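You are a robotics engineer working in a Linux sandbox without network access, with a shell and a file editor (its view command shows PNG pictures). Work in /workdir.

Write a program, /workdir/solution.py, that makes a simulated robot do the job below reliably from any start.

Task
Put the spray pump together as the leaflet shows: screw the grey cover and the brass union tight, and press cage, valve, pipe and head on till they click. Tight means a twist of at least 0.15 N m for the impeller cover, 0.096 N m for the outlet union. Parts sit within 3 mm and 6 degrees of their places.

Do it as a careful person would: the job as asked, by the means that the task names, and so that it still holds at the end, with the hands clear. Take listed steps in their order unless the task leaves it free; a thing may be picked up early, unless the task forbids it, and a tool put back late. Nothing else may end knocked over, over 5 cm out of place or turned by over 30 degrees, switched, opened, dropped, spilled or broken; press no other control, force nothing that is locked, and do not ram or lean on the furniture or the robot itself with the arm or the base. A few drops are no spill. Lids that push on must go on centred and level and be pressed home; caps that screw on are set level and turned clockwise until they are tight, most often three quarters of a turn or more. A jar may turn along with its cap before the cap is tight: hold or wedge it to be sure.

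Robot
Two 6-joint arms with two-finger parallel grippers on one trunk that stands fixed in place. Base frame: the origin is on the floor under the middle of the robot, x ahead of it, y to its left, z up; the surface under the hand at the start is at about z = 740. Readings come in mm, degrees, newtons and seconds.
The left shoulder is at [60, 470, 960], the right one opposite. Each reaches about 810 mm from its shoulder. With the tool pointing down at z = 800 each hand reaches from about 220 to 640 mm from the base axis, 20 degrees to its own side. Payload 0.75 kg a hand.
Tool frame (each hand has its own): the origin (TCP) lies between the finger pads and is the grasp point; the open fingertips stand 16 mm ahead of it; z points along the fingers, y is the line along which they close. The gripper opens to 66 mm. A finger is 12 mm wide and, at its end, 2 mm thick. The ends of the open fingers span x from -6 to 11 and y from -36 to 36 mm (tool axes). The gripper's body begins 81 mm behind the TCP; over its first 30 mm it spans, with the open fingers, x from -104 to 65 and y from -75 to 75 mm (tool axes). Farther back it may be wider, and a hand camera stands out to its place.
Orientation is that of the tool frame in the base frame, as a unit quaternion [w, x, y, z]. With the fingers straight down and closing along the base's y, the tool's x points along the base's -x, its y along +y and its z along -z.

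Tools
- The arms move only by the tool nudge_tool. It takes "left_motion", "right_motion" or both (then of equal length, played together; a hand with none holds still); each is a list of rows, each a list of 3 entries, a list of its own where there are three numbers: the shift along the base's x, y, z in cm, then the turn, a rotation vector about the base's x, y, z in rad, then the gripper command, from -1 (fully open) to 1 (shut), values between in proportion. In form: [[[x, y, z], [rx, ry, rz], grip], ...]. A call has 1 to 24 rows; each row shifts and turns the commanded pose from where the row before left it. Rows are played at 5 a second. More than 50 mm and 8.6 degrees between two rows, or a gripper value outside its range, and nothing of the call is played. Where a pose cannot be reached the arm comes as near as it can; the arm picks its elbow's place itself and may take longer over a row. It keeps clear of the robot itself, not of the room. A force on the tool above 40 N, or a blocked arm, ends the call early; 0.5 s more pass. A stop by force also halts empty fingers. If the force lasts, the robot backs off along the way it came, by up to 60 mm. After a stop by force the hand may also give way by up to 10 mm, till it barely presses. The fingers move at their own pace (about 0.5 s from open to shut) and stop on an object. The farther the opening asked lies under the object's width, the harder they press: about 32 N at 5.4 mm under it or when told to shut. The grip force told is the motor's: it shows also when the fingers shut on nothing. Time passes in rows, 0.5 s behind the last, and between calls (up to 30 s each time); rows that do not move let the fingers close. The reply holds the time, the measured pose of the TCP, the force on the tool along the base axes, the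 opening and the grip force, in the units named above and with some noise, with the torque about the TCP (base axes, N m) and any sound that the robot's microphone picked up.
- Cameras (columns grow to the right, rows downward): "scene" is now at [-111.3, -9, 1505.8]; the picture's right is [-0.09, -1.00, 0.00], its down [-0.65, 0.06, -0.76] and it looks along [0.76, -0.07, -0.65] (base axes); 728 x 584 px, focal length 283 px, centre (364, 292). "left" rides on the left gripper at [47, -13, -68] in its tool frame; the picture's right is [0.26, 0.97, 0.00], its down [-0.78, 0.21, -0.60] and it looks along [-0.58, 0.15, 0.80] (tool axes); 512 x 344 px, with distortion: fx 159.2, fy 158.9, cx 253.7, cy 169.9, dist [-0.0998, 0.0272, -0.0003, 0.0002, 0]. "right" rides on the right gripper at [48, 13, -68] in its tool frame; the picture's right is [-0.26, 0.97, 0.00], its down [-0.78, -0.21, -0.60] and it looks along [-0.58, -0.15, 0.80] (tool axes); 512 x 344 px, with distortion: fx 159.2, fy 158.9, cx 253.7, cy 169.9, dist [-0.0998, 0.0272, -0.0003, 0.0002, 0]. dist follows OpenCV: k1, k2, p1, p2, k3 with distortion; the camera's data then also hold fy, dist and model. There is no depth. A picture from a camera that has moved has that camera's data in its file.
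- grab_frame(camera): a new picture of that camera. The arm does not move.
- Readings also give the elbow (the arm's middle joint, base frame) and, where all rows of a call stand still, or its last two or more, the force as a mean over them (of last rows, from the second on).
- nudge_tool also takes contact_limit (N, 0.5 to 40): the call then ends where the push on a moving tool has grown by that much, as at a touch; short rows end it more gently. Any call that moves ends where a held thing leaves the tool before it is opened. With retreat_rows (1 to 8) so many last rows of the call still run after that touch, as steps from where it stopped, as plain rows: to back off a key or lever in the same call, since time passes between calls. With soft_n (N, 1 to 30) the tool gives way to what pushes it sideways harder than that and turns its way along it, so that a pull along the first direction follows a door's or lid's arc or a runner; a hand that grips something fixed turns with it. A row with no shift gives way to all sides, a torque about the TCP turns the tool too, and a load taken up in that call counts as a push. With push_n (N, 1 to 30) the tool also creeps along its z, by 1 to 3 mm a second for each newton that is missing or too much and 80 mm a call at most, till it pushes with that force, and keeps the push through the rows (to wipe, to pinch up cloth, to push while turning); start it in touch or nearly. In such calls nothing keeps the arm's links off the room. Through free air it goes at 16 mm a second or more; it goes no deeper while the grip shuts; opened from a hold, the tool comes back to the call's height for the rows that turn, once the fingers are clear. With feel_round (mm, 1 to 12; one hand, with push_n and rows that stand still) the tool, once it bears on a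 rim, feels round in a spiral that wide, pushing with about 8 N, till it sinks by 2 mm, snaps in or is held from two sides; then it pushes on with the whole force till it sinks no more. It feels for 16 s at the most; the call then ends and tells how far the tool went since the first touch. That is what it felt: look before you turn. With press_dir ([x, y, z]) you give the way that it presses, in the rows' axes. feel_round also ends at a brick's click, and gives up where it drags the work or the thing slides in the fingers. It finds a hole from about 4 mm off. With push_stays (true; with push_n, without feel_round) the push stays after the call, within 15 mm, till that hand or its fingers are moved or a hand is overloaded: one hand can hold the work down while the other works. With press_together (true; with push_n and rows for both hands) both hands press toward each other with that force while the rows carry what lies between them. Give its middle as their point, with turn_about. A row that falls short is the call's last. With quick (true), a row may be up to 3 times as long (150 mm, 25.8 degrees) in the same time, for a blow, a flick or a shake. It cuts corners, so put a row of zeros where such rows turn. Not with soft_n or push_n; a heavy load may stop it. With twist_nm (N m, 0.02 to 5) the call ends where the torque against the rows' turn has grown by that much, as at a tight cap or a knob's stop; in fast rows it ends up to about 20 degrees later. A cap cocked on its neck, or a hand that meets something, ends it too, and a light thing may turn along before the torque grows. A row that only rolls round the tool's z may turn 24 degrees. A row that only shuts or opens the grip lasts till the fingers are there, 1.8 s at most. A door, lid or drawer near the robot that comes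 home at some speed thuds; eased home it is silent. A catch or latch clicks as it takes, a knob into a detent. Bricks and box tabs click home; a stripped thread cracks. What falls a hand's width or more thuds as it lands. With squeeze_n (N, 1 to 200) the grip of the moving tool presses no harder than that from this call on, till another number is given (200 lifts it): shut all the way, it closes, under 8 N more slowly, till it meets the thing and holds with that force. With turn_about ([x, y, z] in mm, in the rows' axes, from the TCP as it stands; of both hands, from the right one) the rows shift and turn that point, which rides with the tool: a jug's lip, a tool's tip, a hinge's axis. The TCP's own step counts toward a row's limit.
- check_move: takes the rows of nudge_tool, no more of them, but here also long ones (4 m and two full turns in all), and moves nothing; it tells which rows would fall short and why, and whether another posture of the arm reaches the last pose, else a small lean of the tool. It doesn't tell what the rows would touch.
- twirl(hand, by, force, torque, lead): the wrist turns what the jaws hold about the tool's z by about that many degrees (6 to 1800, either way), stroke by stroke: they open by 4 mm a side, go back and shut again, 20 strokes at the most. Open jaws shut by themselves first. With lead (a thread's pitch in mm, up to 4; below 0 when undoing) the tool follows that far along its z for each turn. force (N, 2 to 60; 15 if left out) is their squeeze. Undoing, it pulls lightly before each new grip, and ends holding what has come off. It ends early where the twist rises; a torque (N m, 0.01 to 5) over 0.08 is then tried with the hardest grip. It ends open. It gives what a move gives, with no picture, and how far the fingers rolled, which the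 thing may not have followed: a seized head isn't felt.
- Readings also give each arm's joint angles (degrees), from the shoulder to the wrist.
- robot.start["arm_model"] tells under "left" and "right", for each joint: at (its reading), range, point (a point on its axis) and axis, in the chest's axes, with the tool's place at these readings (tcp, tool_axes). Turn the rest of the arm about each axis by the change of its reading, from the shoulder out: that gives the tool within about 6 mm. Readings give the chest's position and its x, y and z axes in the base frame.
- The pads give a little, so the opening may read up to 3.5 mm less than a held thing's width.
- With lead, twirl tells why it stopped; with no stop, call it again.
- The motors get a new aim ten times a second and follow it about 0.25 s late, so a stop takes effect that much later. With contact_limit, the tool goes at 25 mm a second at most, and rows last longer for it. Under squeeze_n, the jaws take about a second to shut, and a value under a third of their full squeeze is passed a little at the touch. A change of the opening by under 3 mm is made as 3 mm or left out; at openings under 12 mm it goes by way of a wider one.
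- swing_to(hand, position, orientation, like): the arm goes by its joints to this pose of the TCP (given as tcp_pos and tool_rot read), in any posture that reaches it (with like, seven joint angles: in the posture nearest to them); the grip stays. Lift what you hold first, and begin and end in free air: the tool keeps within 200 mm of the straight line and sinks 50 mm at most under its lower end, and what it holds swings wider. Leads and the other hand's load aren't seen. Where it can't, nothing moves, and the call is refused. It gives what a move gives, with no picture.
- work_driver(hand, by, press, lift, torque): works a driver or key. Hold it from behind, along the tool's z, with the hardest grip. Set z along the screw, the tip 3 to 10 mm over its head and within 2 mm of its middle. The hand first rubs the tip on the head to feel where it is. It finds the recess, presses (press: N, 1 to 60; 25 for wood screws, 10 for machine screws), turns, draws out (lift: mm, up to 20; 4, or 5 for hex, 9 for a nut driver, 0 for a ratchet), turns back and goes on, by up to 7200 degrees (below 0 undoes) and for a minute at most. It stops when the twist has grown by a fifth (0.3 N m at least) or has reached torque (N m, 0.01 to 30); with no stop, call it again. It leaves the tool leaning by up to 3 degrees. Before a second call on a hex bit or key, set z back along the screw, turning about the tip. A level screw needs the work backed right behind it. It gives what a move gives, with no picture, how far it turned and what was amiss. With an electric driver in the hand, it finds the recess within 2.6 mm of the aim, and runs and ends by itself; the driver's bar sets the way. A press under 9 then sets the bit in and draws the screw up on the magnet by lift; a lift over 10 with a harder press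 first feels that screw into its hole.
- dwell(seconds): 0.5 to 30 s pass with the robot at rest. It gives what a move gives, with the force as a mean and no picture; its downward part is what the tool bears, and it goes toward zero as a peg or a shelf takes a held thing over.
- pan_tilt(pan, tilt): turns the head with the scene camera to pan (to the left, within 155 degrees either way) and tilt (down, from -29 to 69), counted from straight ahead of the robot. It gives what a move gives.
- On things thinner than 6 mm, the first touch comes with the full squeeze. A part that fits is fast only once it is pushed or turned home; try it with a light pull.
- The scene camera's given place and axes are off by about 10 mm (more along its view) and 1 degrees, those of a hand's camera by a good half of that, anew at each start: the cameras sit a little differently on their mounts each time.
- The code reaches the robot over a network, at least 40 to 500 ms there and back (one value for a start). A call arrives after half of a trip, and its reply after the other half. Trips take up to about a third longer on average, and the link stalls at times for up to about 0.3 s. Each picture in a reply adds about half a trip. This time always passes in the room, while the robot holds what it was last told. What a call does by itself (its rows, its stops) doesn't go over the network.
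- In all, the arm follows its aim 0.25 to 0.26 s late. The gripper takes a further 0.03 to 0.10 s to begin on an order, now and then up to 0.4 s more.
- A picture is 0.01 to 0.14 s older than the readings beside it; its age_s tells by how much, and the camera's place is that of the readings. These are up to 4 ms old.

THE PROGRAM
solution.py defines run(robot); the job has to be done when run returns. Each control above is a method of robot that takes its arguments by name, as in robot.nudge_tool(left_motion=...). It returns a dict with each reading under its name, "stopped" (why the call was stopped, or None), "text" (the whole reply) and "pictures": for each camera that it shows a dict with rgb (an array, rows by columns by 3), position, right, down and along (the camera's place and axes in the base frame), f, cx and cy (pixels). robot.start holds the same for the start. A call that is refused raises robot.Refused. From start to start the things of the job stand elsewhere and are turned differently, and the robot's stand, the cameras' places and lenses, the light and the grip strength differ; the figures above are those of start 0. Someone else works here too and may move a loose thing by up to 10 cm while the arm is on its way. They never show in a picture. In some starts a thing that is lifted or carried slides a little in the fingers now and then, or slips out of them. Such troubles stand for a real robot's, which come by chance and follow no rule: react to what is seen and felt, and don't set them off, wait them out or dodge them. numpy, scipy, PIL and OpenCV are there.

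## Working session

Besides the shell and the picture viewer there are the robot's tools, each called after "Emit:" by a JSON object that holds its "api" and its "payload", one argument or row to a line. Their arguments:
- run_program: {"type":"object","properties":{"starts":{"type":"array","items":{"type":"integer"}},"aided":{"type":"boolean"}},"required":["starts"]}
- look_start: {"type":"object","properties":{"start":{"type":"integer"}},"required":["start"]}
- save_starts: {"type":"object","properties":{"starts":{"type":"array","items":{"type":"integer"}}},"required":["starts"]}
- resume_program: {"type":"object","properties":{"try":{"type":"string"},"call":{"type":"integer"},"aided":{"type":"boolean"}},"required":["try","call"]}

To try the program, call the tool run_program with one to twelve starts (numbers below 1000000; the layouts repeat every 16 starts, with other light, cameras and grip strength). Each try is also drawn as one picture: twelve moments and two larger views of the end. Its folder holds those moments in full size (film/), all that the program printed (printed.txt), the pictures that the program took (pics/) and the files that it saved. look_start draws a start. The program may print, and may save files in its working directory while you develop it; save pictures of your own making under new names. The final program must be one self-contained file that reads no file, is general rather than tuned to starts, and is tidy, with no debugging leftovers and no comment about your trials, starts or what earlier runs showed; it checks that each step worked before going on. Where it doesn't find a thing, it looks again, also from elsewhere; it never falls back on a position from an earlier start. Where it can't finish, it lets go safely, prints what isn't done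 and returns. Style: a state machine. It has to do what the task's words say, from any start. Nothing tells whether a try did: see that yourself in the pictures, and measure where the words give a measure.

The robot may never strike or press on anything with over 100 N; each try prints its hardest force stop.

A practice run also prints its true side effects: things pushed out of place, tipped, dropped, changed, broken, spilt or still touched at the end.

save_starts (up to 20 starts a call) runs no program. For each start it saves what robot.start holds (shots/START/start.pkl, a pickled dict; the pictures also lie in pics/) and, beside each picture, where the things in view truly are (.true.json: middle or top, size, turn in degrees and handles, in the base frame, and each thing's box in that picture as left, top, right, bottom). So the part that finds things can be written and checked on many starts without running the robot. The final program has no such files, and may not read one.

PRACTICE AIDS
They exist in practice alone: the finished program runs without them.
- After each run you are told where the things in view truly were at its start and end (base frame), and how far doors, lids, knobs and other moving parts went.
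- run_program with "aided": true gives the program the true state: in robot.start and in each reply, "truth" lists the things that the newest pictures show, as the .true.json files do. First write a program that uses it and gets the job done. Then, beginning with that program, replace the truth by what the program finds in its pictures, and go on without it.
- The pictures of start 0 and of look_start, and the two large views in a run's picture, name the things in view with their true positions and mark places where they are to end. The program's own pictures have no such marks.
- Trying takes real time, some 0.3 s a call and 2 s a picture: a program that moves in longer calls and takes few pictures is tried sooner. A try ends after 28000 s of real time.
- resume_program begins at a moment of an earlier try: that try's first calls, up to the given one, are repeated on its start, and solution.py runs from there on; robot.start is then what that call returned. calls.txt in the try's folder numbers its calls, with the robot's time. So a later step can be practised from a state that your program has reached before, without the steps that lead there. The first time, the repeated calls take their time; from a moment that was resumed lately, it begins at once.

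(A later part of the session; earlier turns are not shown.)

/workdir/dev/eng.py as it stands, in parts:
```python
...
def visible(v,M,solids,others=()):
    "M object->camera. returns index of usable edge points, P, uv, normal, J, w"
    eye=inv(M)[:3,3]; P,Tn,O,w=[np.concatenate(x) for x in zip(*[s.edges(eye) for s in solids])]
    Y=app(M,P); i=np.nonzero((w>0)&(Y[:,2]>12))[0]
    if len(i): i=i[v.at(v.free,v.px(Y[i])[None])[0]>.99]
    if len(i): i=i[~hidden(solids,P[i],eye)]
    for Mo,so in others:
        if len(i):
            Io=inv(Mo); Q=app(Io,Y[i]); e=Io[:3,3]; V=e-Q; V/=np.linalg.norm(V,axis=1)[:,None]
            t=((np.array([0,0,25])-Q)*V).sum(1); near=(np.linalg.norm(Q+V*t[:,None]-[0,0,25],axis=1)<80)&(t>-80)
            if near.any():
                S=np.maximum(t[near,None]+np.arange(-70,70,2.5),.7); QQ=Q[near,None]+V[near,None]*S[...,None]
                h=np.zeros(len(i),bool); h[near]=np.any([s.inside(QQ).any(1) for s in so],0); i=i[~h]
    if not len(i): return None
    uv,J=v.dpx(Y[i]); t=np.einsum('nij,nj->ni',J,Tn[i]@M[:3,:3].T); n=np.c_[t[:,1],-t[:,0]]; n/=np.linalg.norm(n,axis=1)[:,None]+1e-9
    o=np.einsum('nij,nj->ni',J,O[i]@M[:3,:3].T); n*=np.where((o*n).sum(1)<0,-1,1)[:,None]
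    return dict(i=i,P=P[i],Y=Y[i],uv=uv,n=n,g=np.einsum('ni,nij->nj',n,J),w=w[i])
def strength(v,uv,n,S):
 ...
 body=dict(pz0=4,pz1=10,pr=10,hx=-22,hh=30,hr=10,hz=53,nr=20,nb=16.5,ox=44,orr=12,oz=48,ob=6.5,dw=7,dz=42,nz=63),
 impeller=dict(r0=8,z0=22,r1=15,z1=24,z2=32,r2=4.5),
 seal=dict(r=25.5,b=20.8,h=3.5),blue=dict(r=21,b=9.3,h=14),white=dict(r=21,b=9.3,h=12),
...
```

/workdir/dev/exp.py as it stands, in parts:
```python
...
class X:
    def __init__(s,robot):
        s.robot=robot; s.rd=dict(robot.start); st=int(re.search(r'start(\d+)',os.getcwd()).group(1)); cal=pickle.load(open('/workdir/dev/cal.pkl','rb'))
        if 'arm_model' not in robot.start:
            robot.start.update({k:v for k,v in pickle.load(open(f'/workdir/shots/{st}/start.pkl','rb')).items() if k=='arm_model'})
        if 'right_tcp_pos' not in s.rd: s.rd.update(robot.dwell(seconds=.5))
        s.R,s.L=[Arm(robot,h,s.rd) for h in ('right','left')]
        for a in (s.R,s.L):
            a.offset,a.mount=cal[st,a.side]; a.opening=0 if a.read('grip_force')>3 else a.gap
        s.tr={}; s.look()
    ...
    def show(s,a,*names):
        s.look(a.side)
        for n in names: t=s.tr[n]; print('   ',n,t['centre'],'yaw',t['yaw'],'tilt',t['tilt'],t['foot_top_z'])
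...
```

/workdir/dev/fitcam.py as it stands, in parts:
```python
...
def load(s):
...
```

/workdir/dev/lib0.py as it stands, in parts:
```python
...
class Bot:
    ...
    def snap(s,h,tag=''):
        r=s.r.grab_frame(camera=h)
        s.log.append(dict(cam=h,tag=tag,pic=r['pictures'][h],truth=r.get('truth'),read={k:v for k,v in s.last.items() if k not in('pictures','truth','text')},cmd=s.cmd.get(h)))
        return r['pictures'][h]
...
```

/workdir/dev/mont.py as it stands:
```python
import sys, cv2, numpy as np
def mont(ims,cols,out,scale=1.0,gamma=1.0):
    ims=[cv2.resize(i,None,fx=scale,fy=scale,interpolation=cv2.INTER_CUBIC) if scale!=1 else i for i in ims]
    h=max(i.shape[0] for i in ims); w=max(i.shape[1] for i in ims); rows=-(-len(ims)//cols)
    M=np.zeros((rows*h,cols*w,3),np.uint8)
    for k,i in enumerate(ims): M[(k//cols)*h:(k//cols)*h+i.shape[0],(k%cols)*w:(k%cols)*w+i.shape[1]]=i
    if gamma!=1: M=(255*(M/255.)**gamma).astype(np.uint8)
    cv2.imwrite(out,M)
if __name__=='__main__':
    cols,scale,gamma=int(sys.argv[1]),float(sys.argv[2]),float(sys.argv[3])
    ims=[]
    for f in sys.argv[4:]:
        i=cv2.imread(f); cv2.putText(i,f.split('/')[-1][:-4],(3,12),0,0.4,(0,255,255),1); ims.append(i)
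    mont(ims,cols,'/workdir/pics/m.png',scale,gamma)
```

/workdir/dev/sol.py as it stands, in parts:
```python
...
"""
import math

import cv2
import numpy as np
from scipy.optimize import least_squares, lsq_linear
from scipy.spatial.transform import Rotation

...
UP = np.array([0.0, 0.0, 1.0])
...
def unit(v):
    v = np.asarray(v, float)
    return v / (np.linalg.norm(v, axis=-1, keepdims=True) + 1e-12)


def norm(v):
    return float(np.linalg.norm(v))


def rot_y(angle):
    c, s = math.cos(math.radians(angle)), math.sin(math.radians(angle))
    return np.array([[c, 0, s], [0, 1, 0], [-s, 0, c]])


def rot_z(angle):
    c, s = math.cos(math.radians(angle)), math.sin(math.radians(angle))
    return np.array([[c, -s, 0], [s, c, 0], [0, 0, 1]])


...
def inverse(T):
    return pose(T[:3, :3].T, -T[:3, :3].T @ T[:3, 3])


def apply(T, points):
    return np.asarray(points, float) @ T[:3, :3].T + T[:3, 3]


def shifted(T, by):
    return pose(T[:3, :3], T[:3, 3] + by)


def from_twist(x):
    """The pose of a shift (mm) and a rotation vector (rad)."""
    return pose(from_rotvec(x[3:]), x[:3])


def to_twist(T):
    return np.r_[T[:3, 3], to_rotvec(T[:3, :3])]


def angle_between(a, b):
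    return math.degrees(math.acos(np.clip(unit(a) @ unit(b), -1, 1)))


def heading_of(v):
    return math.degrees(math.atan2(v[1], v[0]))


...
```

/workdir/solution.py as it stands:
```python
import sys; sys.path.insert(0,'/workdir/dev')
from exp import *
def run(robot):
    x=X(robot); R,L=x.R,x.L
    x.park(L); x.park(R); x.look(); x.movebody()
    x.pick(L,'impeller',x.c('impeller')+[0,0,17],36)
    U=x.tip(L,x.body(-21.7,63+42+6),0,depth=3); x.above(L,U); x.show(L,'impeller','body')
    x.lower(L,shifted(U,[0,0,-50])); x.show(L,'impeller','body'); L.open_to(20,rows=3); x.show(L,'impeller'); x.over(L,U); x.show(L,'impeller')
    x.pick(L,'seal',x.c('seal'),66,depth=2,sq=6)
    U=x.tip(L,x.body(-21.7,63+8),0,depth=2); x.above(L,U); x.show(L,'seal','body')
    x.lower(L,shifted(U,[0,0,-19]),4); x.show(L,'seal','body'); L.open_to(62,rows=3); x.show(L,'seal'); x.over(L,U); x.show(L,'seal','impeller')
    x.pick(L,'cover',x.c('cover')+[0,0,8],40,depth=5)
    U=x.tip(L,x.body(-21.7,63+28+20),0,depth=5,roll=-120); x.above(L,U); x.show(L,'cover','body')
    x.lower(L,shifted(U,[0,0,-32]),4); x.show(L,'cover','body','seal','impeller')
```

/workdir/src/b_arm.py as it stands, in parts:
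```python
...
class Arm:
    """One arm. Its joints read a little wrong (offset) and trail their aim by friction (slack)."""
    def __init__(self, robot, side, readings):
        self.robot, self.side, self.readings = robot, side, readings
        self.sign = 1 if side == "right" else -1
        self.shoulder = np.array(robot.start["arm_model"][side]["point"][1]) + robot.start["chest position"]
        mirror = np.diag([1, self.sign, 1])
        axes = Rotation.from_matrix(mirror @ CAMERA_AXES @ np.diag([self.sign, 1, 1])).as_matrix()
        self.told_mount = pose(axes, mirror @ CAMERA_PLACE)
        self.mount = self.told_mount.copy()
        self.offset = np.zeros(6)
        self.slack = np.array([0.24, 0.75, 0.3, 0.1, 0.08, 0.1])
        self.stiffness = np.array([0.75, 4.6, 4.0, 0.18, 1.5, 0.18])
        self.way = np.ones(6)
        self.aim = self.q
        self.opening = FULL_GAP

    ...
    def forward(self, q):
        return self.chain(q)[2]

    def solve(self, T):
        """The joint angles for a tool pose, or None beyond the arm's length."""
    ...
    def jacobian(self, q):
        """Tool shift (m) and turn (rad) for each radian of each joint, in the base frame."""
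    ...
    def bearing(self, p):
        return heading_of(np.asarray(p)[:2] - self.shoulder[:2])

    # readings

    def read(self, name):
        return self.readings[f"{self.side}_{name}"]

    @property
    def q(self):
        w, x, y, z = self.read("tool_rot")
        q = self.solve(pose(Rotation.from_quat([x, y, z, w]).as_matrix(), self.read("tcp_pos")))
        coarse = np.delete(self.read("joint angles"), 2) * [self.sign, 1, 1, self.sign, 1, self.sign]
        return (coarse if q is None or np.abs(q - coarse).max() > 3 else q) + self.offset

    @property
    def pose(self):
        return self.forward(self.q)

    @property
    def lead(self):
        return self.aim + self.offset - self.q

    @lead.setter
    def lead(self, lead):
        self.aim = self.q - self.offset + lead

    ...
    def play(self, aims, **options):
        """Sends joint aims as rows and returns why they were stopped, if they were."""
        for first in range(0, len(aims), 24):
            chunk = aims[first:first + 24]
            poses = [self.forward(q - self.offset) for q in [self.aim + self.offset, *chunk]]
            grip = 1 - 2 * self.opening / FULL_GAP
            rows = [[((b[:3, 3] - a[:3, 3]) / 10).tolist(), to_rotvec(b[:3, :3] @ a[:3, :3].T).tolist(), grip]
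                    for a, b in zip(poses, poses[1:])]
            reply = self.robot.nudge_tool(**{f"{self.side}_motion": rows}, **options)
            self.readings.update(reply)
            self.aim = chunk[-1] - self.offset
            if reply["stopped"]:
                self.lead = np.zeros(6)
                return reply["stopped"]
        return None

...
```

```bash
cd /workdir; cat > src/c_shapes.py <<'E'


# ------------------------------------------------------------------ shapes

class Solid:
    """An outline of (radius, height) corners, swept round an upright axis or round a rectangle."""

    def __init__(self, outline, x=0.0, half=(0.0, 0.0), sharp=True):
        self.outline, self.sharp = np.array(outline, float), sharp
        self.foot, self.half = np.array([x, 0.0, 0.0]), np.array(half, float)
        (_, self.low), (self.radius, self.high) = self.outline.min(0), self.outline.max(0)
        self.middle = self.foot + UP * (self.low + self.high) / 2
        self.bound = math.hypot(self.radius + norm(half), (self.high - self.low) / 2)
        section = np.zeros((int((self.high - self.low) * 4) + 9, int(self.radius * 4) + 9), np.uint8)
        corners = np.where(self.outline[:, :1] == 0, self.outline - [2, 0], self.outline)
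        cv2.fillPoly(section, [np.round((corners - [0, self.low - 1]) * 4).astype(np.int32)], 1)
        self.section = cv2.erode(section, np.ones((3, 3), np.uint8)) > 0

    def spread(self, points):
        beyond = np.maximum(np.abs(points[..., :2] - self.foot[:2]) - self.half, 0)
        return np.hypot(beyond[..., 0], beyond[..., 1])

    def hides(self, points, eye):
        """Which of the points the solid hides from the eye."""
        rays = unit(eye - points)
        nearest = ((self.middle - points) * rays).sum(1)
        close = (np.linalg.norm(points + rays * nearest[:, None] - self.middle, axis=1) < self.bound) & (nearest > -self.bound)
        steps = np.maximum(nearest[close, None] - self.bound, 0.7) + np.arange(0, 2 * self.bound, 1.2)
        probes = points[close, None] + rays[close, None] * steps[..., None]
        rows = np.clip((probes[..., 2] - self.low + 1) * 4 + 0.5, 0, self.section.shape[0] - 1).astype(int)
        columns = np.minimum(self.spread(probes) * 4 + 0.5, self.section.shape[1] - 1).astype(int)
        close[close] = self.section[rows, columns].any(1)
        return close

    def ring(self, count):
        """Centres and outward directions all round the sweep."""
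        angles = (np.arange(count) + 0.5) * 2 * np.pi / count
        outward = np.c_[np.cos(angles), np.sin(angles), np.zeros(count)]
        centres = np.sign(outward) * [*self.half, 0]
        if self.half.any():
            along = np.linspace(-0.9, 0.9, 12)[:, None]
            for k, sign in ((0, -1), (0, 1), (1, -1), (1, 1)):
                side = np.eye(3)[k] * sign + 0 * along
                outward = np.vstack([outward, side])
                centres = np.vstack([centres, side * self.half[k] + along * np.eye(3)[1 - k] * self.half[1 - k]])
        return centres + self.foot, outward

    def edges(self, eye):
        """Points, tangents, outward directions and weights of the contours (1) and creases (0.4) that face the eye."""
        following = np.roll(self.outline, -1, 0)
        runs = unit(following - self.outline)
        normals = np.c_[runs[:, 1], -runs[:, 0]]
        cores = {(i * self.half[0], j * self.half[1], 0) for i in (-1, 1) for j in (-1, 1)}
        found = []
        for k, ((r, z), (r_next, z_next)) in enumerate(zip(self.outline, following)):
            if r == 0:
                continue
            centres, outward = self.ring(16 if r < 8 else 24 if r < 13 else 44)
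            points = centres + outward * r + UP * z
            rays = unit(eye - points)
            rays = np.c_[(rays * outward).sum(1), rays[:, 2]]
            before, after = rays @ normals[k - 1], rays @ normals[k]
            bend = runs[k - 1, 0] * runs[k, 1] - runs[k - 1, 1] * runs[k, 0]
            crease = (np.minimum(before, after) > 0.15) & (abs(bend) > 0.8)
            away = normals[k - 1] + normals[k]
            found.append((points, np.cross(UP, outward), outward * away[0] + UP * away[1],
                          np.where((before * after < 0) & (bend > 0), 1.0, 0.4 * crease)))
            if z_next - z < 2.5:
                continue
            along = np.linspace(0.12, 0.88, max(2, int((z_next - z) / 2.5)))[:, None]
            for core in np.array(list(cores)):
                seen_from = eye - core - self.foot
                cosine = (r - normals[k, 1] / normals[k, 0] * (seen_from[2] - z)) / (norm(seen_from[:2]) + 1e-9)
                for sign in (-1, 1) if abs(cosine) < 1 else ():
                    side = rot_z(heading_of(seen_from) + sign * math.degrees(math.acos(cosine)))[:, 0]
                    run = side * (r_next - r) + UP * (z_next - z)
                    found.append((core + self.foot + side * r + UP * z + along * run, unit(run) + 0 * along,
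                                  side + 0 * along, np.full(len(along), float((side * core >= 0).all()))))
        return [np.concatenate(column) for column in zip(*found)]


def turned(*corners, **options):
    """A solid without a bore, from the corners of its side."""
    return Solid([(0, corners[0][1]), *corners, (0, corners[-1][1])], **options)


def tube(bore, radius, low, high, **options):
    return Solid([(bore, low), (radius, low), (radius, high), (bore, high)], **options)


class Finger:
    """The straight edges and the hull of one finger, in the tool's frame."""

    EDGES = np.array([[(-1.6, 0.09, 16.41), (-26.79, 7.11, -53.28), (-1, -1, 0)],
                      [(7.69, 1.91, 17.66), (17.79, 23.22, -31.63), (1, 1, 0)],
                      [(7.92, 0.19, 16.77), (-1.6, 0.09, 16.41), (0, -1, 1)]])
    BLADE = np.array([(7.9, 0.1, 16.8), (-1.6, 0.1, 16.4), (7.7, 1.9, 17.7), (-1.8, 1.9, 17.3), (17.8, 23.2, -31.6),
                      (15.6, 7.0, -35.1), (-26.8, 7.1, -53.3), (-19.0, 23.2, -31.6), (-26.8, 27.0, -53.3)])
    ROOT = np.array([(x, y, z) for y in (7.5, 29.0) for x, z in ((16, -33), (25, -42), (25, -56), (18, -71), (-22, -71), (-27, -53))])

    def __init__(self, side, gap):
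        self.mirror, self.shift = np.array([1, side, 1]), np.array([0, side * gap / 2, 0])
        self.hulls = [hull * self.mirror + self.shift for hull in (self.BLADE, self.ROOT)]
        self.sharp = True

    def edges(self, eye):
        found = []
        for (start, end, outward), count in zip(self.EDGES * self.mirror, (24, 24, 4)):
            along = np.linspace(0.06, 0.94, count)[:, None]
            found.append((self.shift + start + along * (end - start), unit(end - start) + 0 * along, outward + 0 * along, np.ones(count)))
        return [np.concatenate(column) for column in zip(*found)]


NECK, OUTLET = -21.7, 43.2
SHAPES = {
    "body": [turned((12.7, 5), (12.7, 8.5), half=(51.3, 23.3)),
             turned((10.9, 6.5), (10.9, 50.9), x=NECK, half=(18, 18)),
             tube(16.4, 19.2, 48, 62, x=NECK),
             tube(6.2, 11.7, 6.5, 54.9, x=OUTLET),
             turned((2, 6.5), (2, 48.1), x=20, half=(14, 5.4))],
    "impeller": [turned((7.7, 0), (7.7, 24.4)), turned((15.1, 24), (15.1, 25.2)),
                 turned((14, 25.2), (13, 31), sharp=False), turned((4.4, 31), (4.4, 49), (3.4, 50))],
    "seal": [tube(20.3, 25.5, 0, 2.5)],
    "cover": [turned((26.1, 0), (26.1, 11.4), (8.7, 11.4), (8.7, 38), (7.2, 39.5))],
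    "blue ring": [tube(9.3, 20.7, 0, 13)],
    "white ring": [tube(9.5, 21.0, 0, 11.3)],
    "cage": [Solid([(0, 0), (24.8, 0), (24.8, 29.9), (0, 32)])],
    "union": [turned((4.2, 0), (5.2, 1), (5.2, 9.1), (12.1, 9.1), (12.1, 21.7), (5.7, 21.7), (5.7, 32.5), (4.5, 34))],
    "valve": [turned((9.9, 0), (9.9, 18), (10.3, 18), (10.3, 22.5), (9.9, 22.5), (9.9, 28.3), (4.7, 28.3), (4.7, 38.5), (3.5, 40))],
    "pipe": [turned((8.5, 0), (8.5, 55.9), (4.3, 55.9), (4.3, 66.8), (3.3, 68))],
    "head": [turned((7.6, 0), (7.6, 21.2), (18.9, 21.2), (18.9, 28.6), (13, 30))],
}
E
cat > src/d_sight.py <<'E'


# ------------------------------------------------------------------ pictures

def sample(image, pixels):
    flat = np.clip(pixels, -9, 2000).reshape(-1, pixels.shape[-2], 2).astype(np.float32)
    return cv2.remap(image, flat, None, cv2.INTER_LINEAR).reshape(*pixels.shape[:-1], *image.shape[2:])


class Picture:
    """A hand camera's picture, with the means to lay shapes over it. Shapes are posed in the camera's frame."""

    def __init__(self, shot):
        self.focal = np.array([shot["f"], shot.get("fy", shot["f"])])
        self.centre = np.array([shot["cx"], shot["cy"]]) - 0.5
        self.lens = np.array(shot.get("dist", np.zeros(5)))
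        self.rgb = cv2.GaussianBlur(shot["rgb"].astype(np.float32), (0, 0), 0.7)
        logs = np.log(self.rgb + 18)
        self.tones = np.dstack([np.sqrt(self.rgb.mean(2) + 18) / 5.5, 1.5 * (logs[..., 0] - logs[..., 1]),
                                1.5 * (logs[..., 2] - logs[..., 1])])
        soft = cv2.GaussianBlur(self.tones, (0, 0), 1.0)
        self.slopes = cv2.Sobel(soft, -1, 1, 0) / 4, cv2.Sobel(soft, -1, 0, 1) / 4
        self.free = np.pad(np.ones(np.array(self.rgb.shape[:2]) - 4, np.float32), 2)

    def pixels(self, points):
        depth = np.maximum(points[..., 2], 1e-3)
        x, y = np.clip(points[..., 0] / depth, -3, 3), np.clip(points[..., 1] / depth, -3, 3)
        k1, k2, p1, p2, _ = self.lens
        r = x * x + y * y
        gain = 1 + k1 * r + k2 * r * r
        return np.stack([x * gain + 2 * p1 * x * y + p2 * (r + 2 * x * x),
                         y * gain + p1 * (r + 2 * y * y) + 2 * p2 * x * y], -1) * self.focal + self.centre

    def rays(self, pixels):
        K = np.array([[self.focal[0], 0, self.centre[0]], [0, self.focal[1], self.centre[1]], [0, 0, 1]])
        flat = cv2.undistortPoints(np.array(pixels, float).reshape(-1, 1, 2), K, self.lens)[:, 0]
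        return unit(np.c_[flat, np.ones(len(flat))])

    def blank(self, hulls):
        """Leaves out the parts of the picture that convex hulls cover."""
        covered = np.zeros(self.free.shape, np.uint8)
        for hull in hulls:
            flat = np.clip(hull[:, :2] / np.maximum(hull[:, 2:], 2), -30, 30).astype(np.float32)
            corners = cv2.convexHull(flat)[:, 0]
            rim = np.concatenate([np.linspace(a, b, 40) for a, b in zip(corners, np.roll(corners, -1, 0))])
            cv2.fillPoly(covered, [np.round(self.pixels(np.c_[rim, np.ones(len(rim))])).astype(np.int32)], 1)
        self.free[cv2.dilate(covered, np.ones((5, 5), np.uint8)) > 0] = 0

    def outline(self, solids, M, others=()):
        """The visible edge points of solids at pose M: places, pixels, normals, their gain for a twist, weights."""
        eye = inverse(M)[:3, 3]
        points, tangents, outward, weights = (np.concatenate(c) for c in zip(*[s.edges(eye) for s in solids if s.sharp]))
        seen = apply(M, points)
        keep = np.nonzero((weights > 0) & (seen[:, 2] > 12) & (sample(self.free, self.pixels(seen)) > 0.99))[0]
        for screens, N in [(solids, M), *others]:
            back = inverse(N)
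            for screen in screens:
                if len(keep) and isinstance(screen, Solid):
                    keep = keep[~screen.hides(apply(back, seen[keep]), back[:3, 3])]
        pixels = self.pixels(seen[keep])
        gain = np.stack([(self.pixels(seen[keep] + 0.01 * axis) - pixels) / 0.01 for axis in M[:3, :3].T], -1)
        normals = unit(np.einsum("nij,nj->ni", gain, tangents[keep])[:, ::-1] * [1, -1])
        normals *= np.where(np.einsum("ni,nij,nj->n", normals, gain, outward[keep]) < 0, -1, 1)[:, None]
        gain = np.einsum("ni,nij->nj", normals, gain)
        return points[keep], pixels, normals, np.c_[gain, np.cross(points[keep], gain)], weights[keep]

    def match(self, pixels, normals, reach):
        """How far along each normal the picture's nearest clear edge lies, and how clear it is (0 to 1)."""
        steps = np.arange(-reach - 1, reach + 1.01, 0.5)
        across, along = normals[:, None], normals[:, None, ::-1] * [-1, 1]
        probes = pixels[:, None] + across * steps[:, None]
        change = sum(sample(self.tones, probes + 0.6 * across + k * along) - sample(self.tones, probes - 0.6 * across + k * along)
                     for k in (-1, 0, 1)) / 3
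        strength = np.linalg.norm(change, axis=2) * (sample(self.free, probes) > 0.99)
        inner = strength[:, 1:-1]
        merit = ((inner > strength[:, :-2]) & (inner >= strength[:, 2:])) * np.minimum(inner, 0.35) ** 0.7
        merit = merit * np.exp(-0.5 * (steps[1:-1] / (0.6 * reach)) ** 2)
        best = merit.argmax(1) + 1
        a, b, c = (strength[np.arange(len(best)), best + k] for k in (-1, 0, 1))
        clear = np.clip((b - 0.025) / 0.08, 0, 1) * (merit.max(1) > 0) * (a > 0) * (c > 0)
        return np.where(clear > 0, steps[best] + 0.25 * (a - c) / np.minimum(a - 2 * b + c, -1e-6), 0), clear

    def search(self, solids, M, spread, others=()):
        """The twist within the spread whose shift lays the outline best on the picture's edges."""
        points, _, normals, gain, weights = self.outline(solids, M, others)
        if len(points) < 8:
            return np.zeros(6)
        variances, axes = np.linalg.eigh(spread[:3, :3])
        axes = axes * np.sqrt(np.maximum(variances, 1e-9))
        counts = 3 * np.sqrt(((gain[:, :3] @ axes) ** 2).mean(0)) / 1.1
        counts = np.round(counts / max(1, (np.prod(2 * counts + 1) / 5000) ** (1 / 3))).astype(int)
        grid = np.stack(np.meshgrid(*[np.arange(-n, n + 1) * 3 / max(n, 1) for n in counts]), -1).reshape(-1, 3)
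        grid = grid[np.linalg.norm(grid, axis=1) < 3.3]
        some = slice(None, None, max(1, len(points) // 90))
        pixels = self.pixels(apply(M, points[some] + (grid @ axes.T)[:, None]))
        slope = sum(sample(self.slopes[k], pixels) * normals[some, k:k + 1] for k in (0, 1))
        edgy = np.where(sample(self.free, pixels) > 0.99, np.minimum(np.linalg.norm(slope, axis=2), 0.15) / 0.15, 0.25)
        merit = edgy @ weights[some] / weights[some].sum() - 0.01 * (grid ** 2).sum(1)
        return spread[:, :3] @ np.linalg.solve(spread[:3, :3], axes @ grid[merit.argmax()])

    def fit(self, solids, M, spread, others=(), twist=None):
        """Fits solids that are believed at M, within a spread, to the picture's edges."""
        twist = self.search(solids, M, spread, others) if twist is None else twist
        prior = np.zeros((9, 9))
        prior[:6, :6] = np.linalg.inv(spread + 1e-9 * np.eye(6))
        prior[6:, 6:] = np.diag(1 / np.array([0.3, 0.15, 0.15]) ** 2)
        for reach in (4, 3, 2.5, 2, 2):
            _, pixels, normals, gain, weights = self.outline(solids, M @ from_twist(twist), others)
            if len(pixels) < 8:
                return Fit(M, 0.0, 0.0, 0.0, np.zeros((6, 6)), np.zeros(6))
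            offsets, clear = self.match(pixels, normals, reach)
            J, wanted, x = np.c_[gain, weights == 1, normals], offsets + gain @ twist, np.r_[twist, 0, 0, 0]
            for _ in range(4):
                trust = clear * weights / (1 + ((wanted - J @ x) / (0.3 * reach)) ** 2) ** 2 / 0.7 ** 2
                H, pull = J.T @ (J * trust[:, None]), J.T @ (trust * wanted)
                x = np.linalg.solve(H + prior, pull)
            twist = x[:6]
        blur = H[:6, 6:] @ np.linalg.inv((H + prior)[6:, 6:])
        agreement = (clear * (np.abs(wanted - J @ x) < 0.8)) @ weights / weights.sum()
        return Fit(M @ from_twist(twist), agreement, weights.sum(), math.sqrt(twist @ prior[:6, :6] @ twist),
                   H[:6, :6] - blur @ H[6:, :6], pull[:6] - blur @ pull[6:])


Fit = namedtuple("Fit", "pose agreement size surprise information pull")
E
cat > src/e_world.py <<'E'


# ------------------------------------------------------------------ what is where

def adjoint(T):
    """Takes a twist from the frame T to the frame that T is given in."""
    R = T[:3, :3]
    return np.block([[R, np.cross(T[:3, 3], R.T).T], [np.zeros((3, 3)), R]])


def doubt(shift, turn, axes=np.eye(3)):
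    """The covariance of a twist, from spreads in mm and degrees along and about the given axes."""
    to_own = adjoint(pose(axes))
    return to_own @ np.diag(np.r_[np.broadcast_to(shift, 3), np.radians(np.broadcast_to(turn, 3))] ** 2) @ to_own.T


class Part:
    """A part of the pump. Its place is kept relative to its holder: an arm, the pump's body or the room (None)."""

    def __init__(self, name, slot):
        self.name, self.slot, self.solids = name, slot, SHAPES[name]
        self.height = max(solid.high for solid in self.solids)
        self.radius = max(solid.radius for solid in self.solids)
        self.holder, self.local = None, None

    @property
    def pose(self):
        return self.local if self.holder is None else self.holder.pose @ self.local

    @property
    def axis(self):
        return self.pose[:3, 2]

    def point(self, height, x=0.0):
        return apply(self.pose, [x, 0, height])

    @property
    def middle(self):
        return self.point(self.height / 2)

    @property
    def tilt(self):
        return angle_between(self.axis, UP)


class World:
    """A Kalman filter over the arms' joint errors, the cameras' mounts and the places of the parts."""

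    STEADY_ERROR = np.array([0.7, 0.7, 0.7, 1.5, 1.3, 3.0])
    PASSING_ERROR = np.array([0.07, 0.07, 0.09, 0.15, 0.15, 0.15])

    def __init__(self, robot):
        self.robot, readings = robot, dict(robot.start)
        self.arms = [Arm(robot, side, readings) for side in ("left", "right")]
        slots = (slice(k, k + 6) for k in range(0, 600, 6))
        self.slots = {arm: (next(slots), next(slots), next(slots)) for arm in self.arms}
        self.parts = {name: Part(name, next(slots)) for name in SHAPES}
        self.size = next(slots).start
        self.cov = np.zeros((self.size, self.size))
        self.passing = {arm: np.zeros(6) for arm in self.arms}
        self.last_look = {arm: arm.q for arm in self.arms}
        for steady, passing, mount in self.slots.values():
            self.cov[steady, steady] = np.diag(self.STEADY_ERROR ** 2)
            self.cov[passing, passing] = np.diag(self.PASSING_ERROR ** 2)
            self.cov[mount, mount] = doubt([4, 4, 10], 0.45)

    def known(self):
        return [part for part in self.parts.values() if part.local is not None]

    def sensitivity(self, thing):
        """How the twist of a tool or a part, in its own frame, follows the filter's state."""
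        J = np.zeros((6, self.size))
        if isinstance(thing, Arm):
            steady, passing, _ = self.slots[thing]
            per_degree = thing.jacobian(thing.q) * np.repeat([1000, 1], 3)[:, None] * math.radians(1)
            J[:, steady] = J[:, passing] = adjoint(pose(thing.pose[:3, :3].T)) @ per_degree
        elif thing is not None:
            J = adjoint(inverse(thing.local)) @ self.sensitivity(thing.holder)
            J[:, thing.slot] += np.eye(6)
        return J

    def correct(self, J, information, pull):
        gain = self.cov @ J.T @ np.linalg.inv(np.eye(len(J)) + information @ J @ self.cov @ J.T)
        change = gain @ pull
        self.cov -= gain @ information @ J @ self.cov
        self.cov = (self.cov + self.cov.T) / 2
        for arm, (steady, passing, mount) in self.slots.items():
            arm.offset = arm.offset + change[steady] + change[passing]
            self.passing[arm] += change[passing]
            arm.mount = arm.mount @ from_twist(change[mount])
        for part in self.known():
            part.local = part.local @ from_twist(change[part.slot])

    def put(self, part, T, spread, holder=None):
        """Starts a part's estimate afresh."""
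        part.holder, part.local = holder, T
        self.cov[part.slot] = self.cov[:, part.slot] = 0
        self.cov[part.slot, part.slot] = spread

    def loosen(self, part, shift, turn):
        """Allows that a part has moved by about so much along and about the room's axes."""
        self.cov[part.slot, part.slot] += doubt(shift, turn, part.pose[:3, :3].T)

    def hand_over(self, part, holder):
        local = part.pose if holder is None else inverse(holder.pose) @ part.pose
        F = np.eye(self.size)
        F[part.slot] = self.sensitivity(part) - adjoint(inverse(local)) @ self.sensitivity(holder)
        self.cov = F @ self.cov @ F.T
        part.holder, part.local = holder, local

    def snap(self, arm, blank=True):
        """Takes a picture. The passing part of the joints' errors fades with the way that the arm has come."""
        shot = self.robot.grab_frame(camera=arm.side)["pictures"][arm.side]
        picture = Picture(shot)
        axes = Rotation.from_matrix(np.c_[shot["right"], shot["down"], shot["along"]]).as_matrix()
        arm.note(pose(axes, shot["position"]) @ inverse(arm.told_mount))
        passing, kept = self.slots[arm][1], 0.9 * math.exp(-norm(arm.q - self.last_look[arm]) / 25)
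        self.cov[passing] *= kept
        self.cov[:, passing] *= kept
        self.cov[passing, passing] += np.diag(self.PASSING_ERROR ** 2) * (1 - kept ** 2)
        arm.offset = arm.offset - (1 - kept) * self.passing[arm]
        self.passing[arm] *= kept
        self.last_look[arm] = arm.q
        if blank:
            picture.blank([apply(inverse(arm.mount), hull) for side in (-1, 1) for hull in Finger(side, arm.gap).hulls])
        return picture

    def camera_sensitivity(self, arm):
        J = adjoint(inverse(arm.mount)) @ self.sensitivity(arm)
        J[:, self.slots[arm][2]] += np.eye(6)
        return J

    def see_fingers(self, arm):
        """Finds how the camera sits on its mount from where the fingers show."""
        picture, M = self.snap(arm, blank=False), inverse(arm.mount)
        J = self.sensitivity(arm) - adjoint(arm.mount) @ self.camera_sensitivity(arm)
        fit = picture.fit([Finger(side, arm.gap) for side in (-1, 1)], M, J @ self.cov @ J.T)
        if fit.agreement > 0.7:
            self.correct(J, 0.3 * fit.information, 0.3 * fit.pull)
        return fit.agreement > 0.7

    def screens(self, arm, part):
        """The parts that may hide the given one, posed in the camera's frame."""
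        to_camera = inverse(arm.camera)
        return [(other.solids, to_camera @ other.pose) for other in self.known() if other is not part]

    def measure(self, arm, picture, part):
        """Fits a part to a picture and returns the fit with its sensitivity, without taking it in."""
        M = inverse(arm.camera) @ part.pose
        J = self.sensitivity(part) - adjoint(inverse(M)) @ self.camera_sensitivity(arm)
        return picture.fit(part.solids, M, J @ self.cov @ J.T, self.screens(arm, part)), J

    def see(self, arm, picture, part):
        """Improves the estimates with a part's outline, if the picture shows it where it is believed to be."""
        fit, J = self.measure(arm, picture, part)
        good = fit.agreement > 0.5 and fit.size > 15 and fit.surprise < 5
        if good:
            self.correct(J, fit.information, fit.pull)
        return good
E
python3 - <<'E'
import re
p='/workdir/src/a_base.py'; s=open(p).read()
s=s.replace("import math\n","import math\nfrom collections import namedtuple\n").replace("from scipy.optimize import least_squares, lsq_linear\n","")
open(p,'w').write(s)
p='/workdir/src/b_arm.py'; s=open(p).read()
s=s.replace('''    @property
    def q(self):
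        w, x, y, z = self.read("tool_rot")
        q = self.solve(pose(Rotation.from_quat([x, y, z, w]).as_matrix(), self.read("tcp_pos")))
        coarse = np.delete(self.read("joint angles"), 2) * [self.sign, 1, 1, self.sign, 1, self.sign]
        return (coarse if q is None or np.abs(q - coarse).max() > 3 else q) + self.offset

    @property
    def pose(self):
        return self.forward(self.q)
''','''    def take(self, reply):
        self.readings.update(reply)
        w, x, y, z = self.read("tool_rot")
        self.q_read = np.delete(self.read("joint angles"), 2) * [self.sign, 1, 1, self.sign, 1, self.sign]
        self.note(pose(Rotation.from_quat([x, y, z, w]).as_matrix(), self.read("tcp_pos")))

    def note(self, T):
        """A tool pose that was read tells the joints more finely than their own readings do."""
        q = self.solve(T)
        if q is not None and np.abs(q - self.q_read).max() < 5:
            self.q_read = q

    @property
    def q(self):
        return self.q_read + self.offset

    @property
    def pose(self):
        return self.forward(self.q)

    @property
    def camera(self):
        return self.pose @ self.mount
''').replace("        self.aim = self.q\n","        self.take(readings)\n        self.aim = self.q\n").replace("            self.readings.update(reply)\n            self.aim = chunk","            self.take(reply)\n            self.aim = chunk")
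open(p,'w').write(s)
E
cat dev/build.py; python3 dev/build.py
cat > dev/viz.py <<'E'
import sys; sys.path.insert(0,'/workdir/dev')
from sol import *
from mont import mont
NAMES={'pump body':'body','impeller':'impeller','seal ring':'seal','coarse filter ring':'blue ring','fine filter ring':'white ring','impeller cover':'cover','filter cage':'cage','outlet union':'union','check valve':'valve','riser pipe':'pipe','spray head':'head'}
TH={'body':63,'impeller':50,'seal':3.5,'blue ring':14,'white ring':12,'cover':40,'cage':32,'union':34,'valve':40,'pipe':68,'head':30}
np.set_printoptions(precision=1,suppress=True,linewidth=200)
def tpose(t):
    "pose from truth (lying heading = yaw-90; small tilts have unknown direction)"
    n=NAMES[t['name']]; c=np.array(t['centre'],float)
    if t['tilt']<40: R=rot_z(t['yaw'] if n=='body' else 0); 
    else: R=rot_z(t['yaw']-90)@rot_y(t['tilt'])
    if t['tilt']==0: return pose(R,[*c[:2],t['foot_top_z'][0]])
    return pose(R,c-R[:,2]*TH[n]/2)
def overlay(pic,items,scale=2,box=None,gamma=.7):
    "items: (solids,M,others)"
    im=(255*(pic.rgb[:,:,::-1].clip(0,255)/255.)**gamma).astype(np.uint8); im[pic.free<.5]=im[pic.free<.5]*.75+[50,0,0]
    x0,y0,x1,y1=box or (0,0,512,344); im=cv2.resize(im[y0:y1,x0:x1],None,fx=scale,fy=scale,interpolation=cv2.INTER_CUBIC)
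    for so,M,ot in items:
        _,px,_,_,w=pic.outline(so,M,ot)
        for u,k in zip(px,w): cv2.circle(im,tuple(np.round(((u-[x0,y0]+.5)*scale-.5)*8).astype(int)),8,(0,255,0) if k>.9 else (255,0,255),-1,cv2.LINE_AA,3)
    return im
E
cat > dev/t.py <<'E'
from viz import *
import pickle,time
class Rb:
    def grab_frame(s,camera): return {'pictures':{camera:s.e['pic']}}
cal=pickle.load(open('/workdir/dev/cal.pkl','rb')); ims=[]
for st in (3,4,8):
    L=pickle.load(open(f'/workdir/runs/006_start{st}/log.pkl','rb')); rb=Rb(); rb.start=pickle.load(open(f'/workdir/shots/{st}/start.pkl','rb')); W=World(rb)
    tr={NAMES[t['name']]:t for t in L[-1]['truth0'] if t['name'] in NAMES}; rng=np.random.default_rng(0)
    for n,t in tr.items():
        T=tpose(t); W.put(W.parts[n],shifted(T,[*rng.normal(size=2)*4,0]),doubt([6,6,.5 if t['tilt']==0 else 2],[.3,.3,3] if t['tilt']==0 else 4,T[:3,:3].T))
    ok=[];t0=time.time()
    for k,e in enumerate(L):
        if 'pic' not in e: continue
        a=W.arms[e['cam']=='right']; a.take(e['read']); rb.e=e
        if e['tag']=='gap':
            if a.gap>39: ok.append('F%d'%W.see_fingers(a))
            continue
        p=W.snap(a); P=[q for q in W.known() if norm(q.middle-a.camera[:3,3])<330]; P.sort(key=lambda q:(q.name!='body',norm(q.middle-a.camera[:3,3])))
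        r=[W.see(a,p,q) for q in P]; ok.append('%d/%d'%(sum(r),len(r)))
        if k in (9,60) and st!=3: ims.append(overlay(p,[(q.solids,inverse(a.camera)@q.pose,W.screens(a,q)) for q in P]))
    print(st,'%.0fs'%(time.time()-t0),*ok[:12],'...',*ok[45:60])
    for a in W.arms: print('  ',a.side,a.offset-cal[st,a.side][0],(to_twist(inverse(cal[st,a.side][1])@a.mount)*[1,1,1,57,57,57]))
    print('  ',*['%s%s'%(n[:4],W.parts[n].point(TH[n]/2)-t['centre']) for n,t in tr.items()])
mont(ims,2,'/workdir/pics/m.png',.9)
E
OMP_NUM_THREADS=1 python3 dev/t.py
```

```text
import glob,sys
s=''.join(open(f).read() for f in sorted(glob.glob('/workdir/src/*.py')))
open('/workdir/dev/sol.py','w').write(s.rstrip()+'\n')
if len(sys.argv)>1: open('/workdir/solution.py','w').write(s.rstrip()+'\n')
3 8s F1 F1 F1 F1 1/9 3/9 3/5 3/4 2/7 2/5 5/9 2/8 ... 5/5 F1 F1 F1 F1 4/9 6/7 6/7 4/7 3/7 5/6 2/7 4/8 7/7 6/7
   left [-0.1  0.8 -1.3  0.1  0.1  0.3] [-0.   0.1  0.2  0.1  0.   0. ]
   right [-0.4 -0.2  0.3 -0.1 -0.3 -0.1] [ 0.  -0.1  0.2  0.  -0.  -0. ]
   body[ 3.7 -3.3  0.6] impe[ 3.9 -2.4 -0. ] seal[ 4.6 -2.7 -0.5] blue[ 4.  -3.4  0.2] whit[ 4.8 -2.8  0.2] cove[ 5.1 -2.4  0.4] cage[ 5.3 -2.8  0.3] unio[ 2.7 -3.6 -0.7] valv[ 1.1 -3.5 -1.2] pipe[ 2.3 -3.8 -0.3] head[ 1.6 -3.8 -0.5]
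4 8s F1 F1 F1 F1 2/7 3/7 4/5 4/4 3/5 3/5 3/7 5/7 ... 3/5 F1 F1 F1 F1 2/9 5/6 5/6 3/7 4/7 6/6 2/7 3/9 7/7 7/7
   left [ 0.1  0.3 -0.6 -0.   0.   0.1] [ 0.1  0.1  0.1  0.1 -0.1  0. ]
   right [-0.3  0.2 -0.4 -0.1 -0.1 -0.4] [ 0.   0.2 -0.4 -0.  -0.  -0. ]
   body[ 2.8 -0.9  0.1] impe[2.3 0.  0.1] seal[ 3.  -0.5 -0.4] blue[ 2.9 -0.   0.3] whit[ 3.1 -0.5  0.1] cove[ 2.8 -0.4  0.2] cage[ 2.5 -0.5  0.1] unio[ 3.4 -1.3 -1.2] valv[ 2.9 -1.6 -0.6] pipe[ 2.9 -0.5 -0.3] head[ 3.5 -1.6 -0.3]
8 8s F1 F1 F1 F1 3/8 6/9 2/4 3/5 3/5 2/4 3/8 4/7 ... 3/5 F1 F1 F1 F1 4/9 6/7 3/7 4/7 5/7 2/6 3/6 2/9 1/8 5/6
   left [ 0.3 -0.6  0.8  0.  -0.2 -0.1] [-0.2  0.4 -1.1 -0.1  0.   0. ]
   right [ 0.2  0.3 -0.6 -0.1 -0.1 -0.1] [-0.1  0.3 -0.6 -0.   0.  -0. ]
   body[0.9 3.1 0.5] impe[-0.1  2.5 -0.2] seal[-0.1  3.3 -0.8] blue[0.8 4.7 0.2] whit[-0.3  4.5  0. ] cove[-2.   3.5  0.2] cage[-1.1  4.9  0. ] unio[ 2.1  2.5 -0.2] valv[-3.2  5.1 -0.3] pipe[2.2 3.  0.5] head[2.6 2.  0.3]
```

View /workdir/pics/m.png

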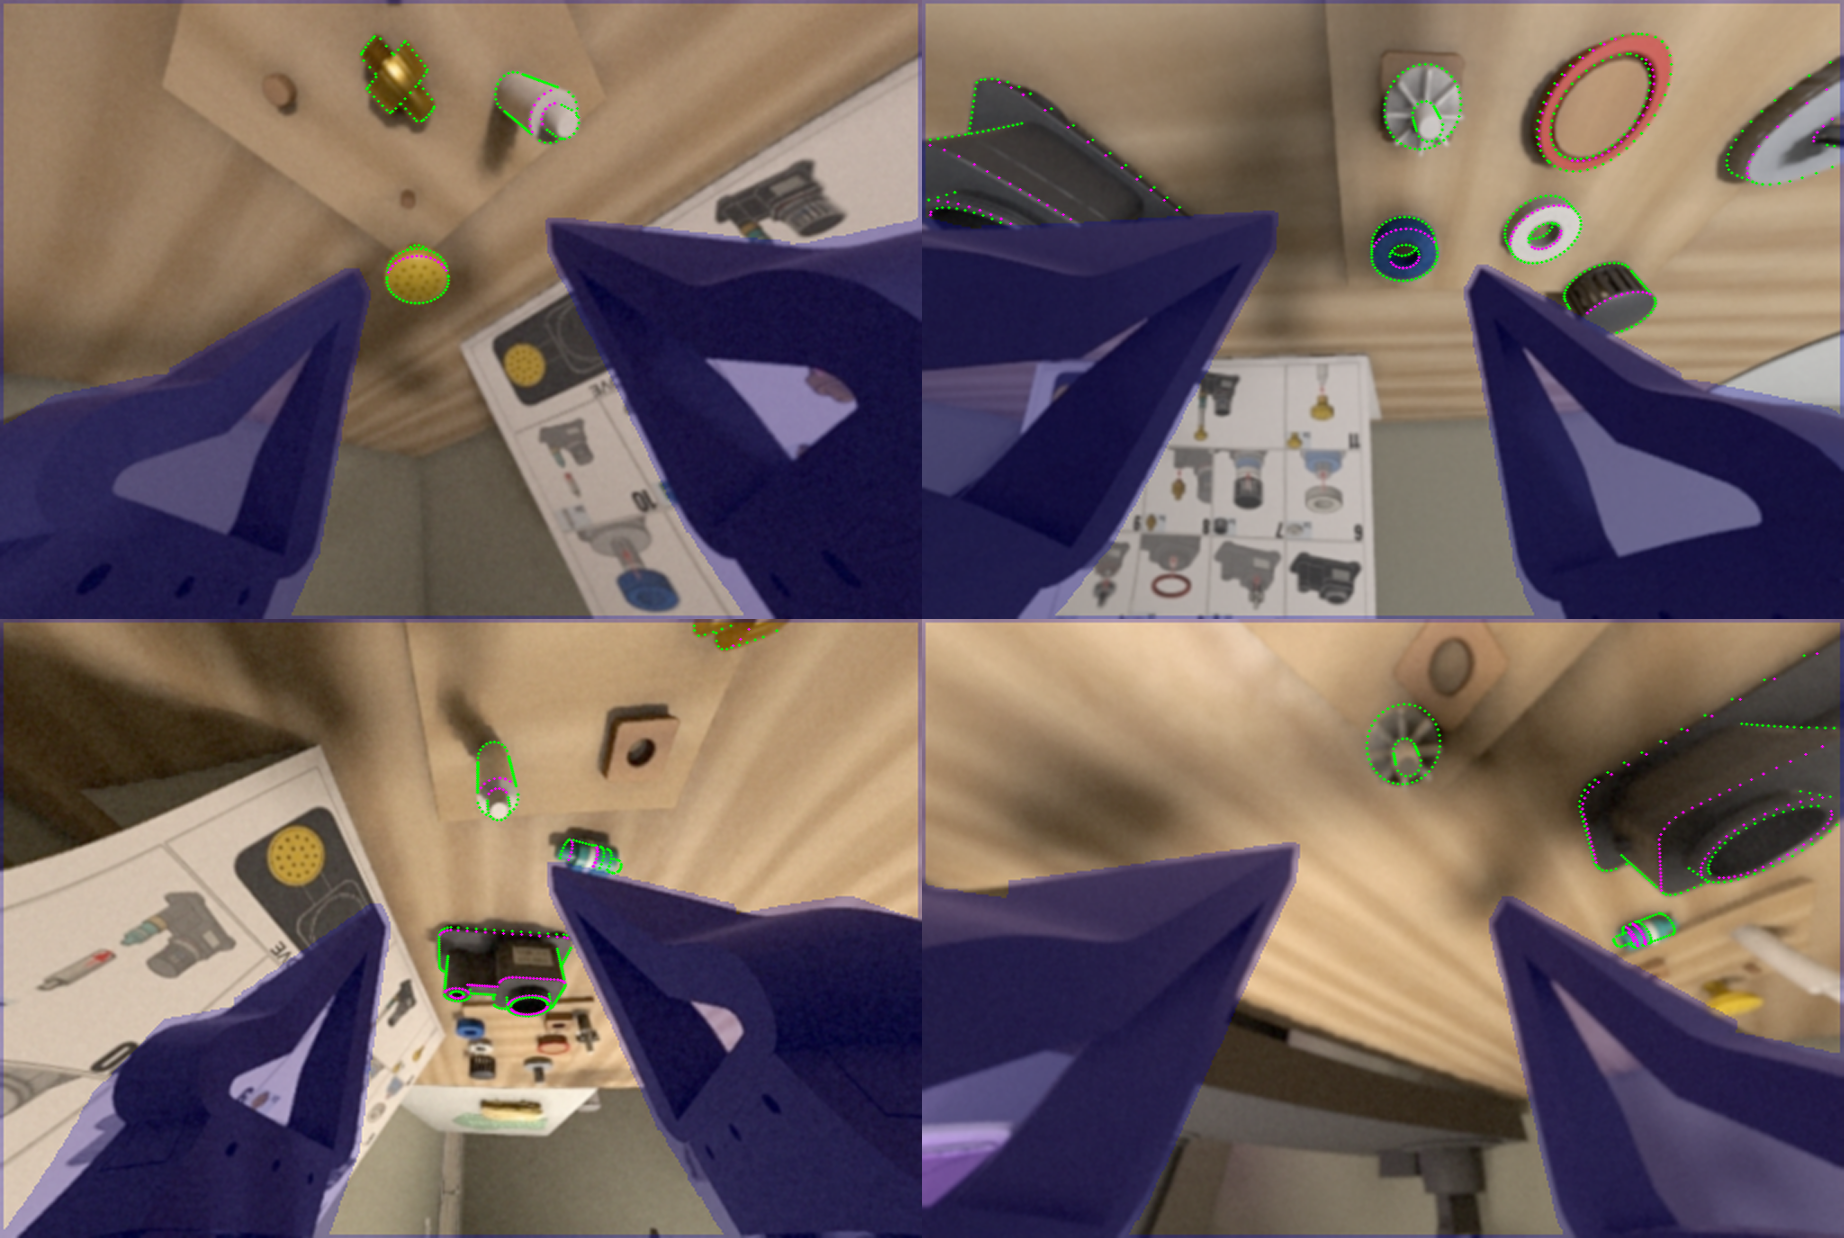

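```bash
cd /workdir; head -5 runs/024_start3/calls.txt | cut -c1-200; ls runs/024_start3 runs/024_start3/pics | head -20; du -sh runs; df -h . | tail -1; python3 - <<'E'
import json,glob
for s in (0,1,6):
    seen={}
    for f in glob.glob(f'shots/{s}/pics/*.true.json'):
        j=json.load(open(f)); j=j if isinstance(j,list) else j.get('things',j)
        for t in j: seen[t['name']]=t
    print(list(seen)[11:], [t for n,t in seen.items() if 'leaf' in n or 'board' in n])
E
```

```text
1 0.1 s grab_frame
2 1.1 s nudge_tool
3 4.5 s nudge_tool
4 5.4 s nudge_tool
5 8.2 s nudge_tool
runs/024_start3:
calls.txt
film
film.png
pics
printed.txt
solution.py

runs/024_start3/pics:
000_left.json
000_left.png
000_right.json
000_right.png
000_scene.json
000_scene.png
001_scene.json
001_scene.png
007_scene.json
007_scene.png
023_right.json
347M	runs
/dev/vda        252G  1.8G   80G   3% /
['folded yellow t-shirt', 'riser board', 'filter board'] [{'name': 'riser board', 'centre': [557.0, -253.0, 750.0], 'size': [150.0, 150.0, 20.0], 'yaw': -96.0, 'tilt': 0, 'foot_top_z': [740.0, 760.0]}, {'name': 'filter board', 'centre': [569.0, 205.0, 752.0], 'size': [240.0, 170.0, 24.0], 'yaw': -88.0, 'tilt': 0, 'foot_top_z': [740.0, 763.0], 'box': [-117, 113, 39, 143]}]
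['folded yellow t-shirt'] []
['filter board', 'riser board'] [{'name': 'filter board', 'centre': [559.0, 186.0, 752.0], 'size': [240.0, 170.0, 24.0], 'yaw': -90.0, 'tilt': 0, 'foot_top_z': [740.0, 763.0], 'box': [185, 134, 296, 205]}, {'name': 'riser board', 'centre': [563.0, -250.0, 750.0], 'size': [150.0, 150.0, 20.0], 'yaw': -93.0, 'tilt': 0, 'foot_top_z': [740.0, 760.0], 'box': [-57, 82, 71, 115]}]
```

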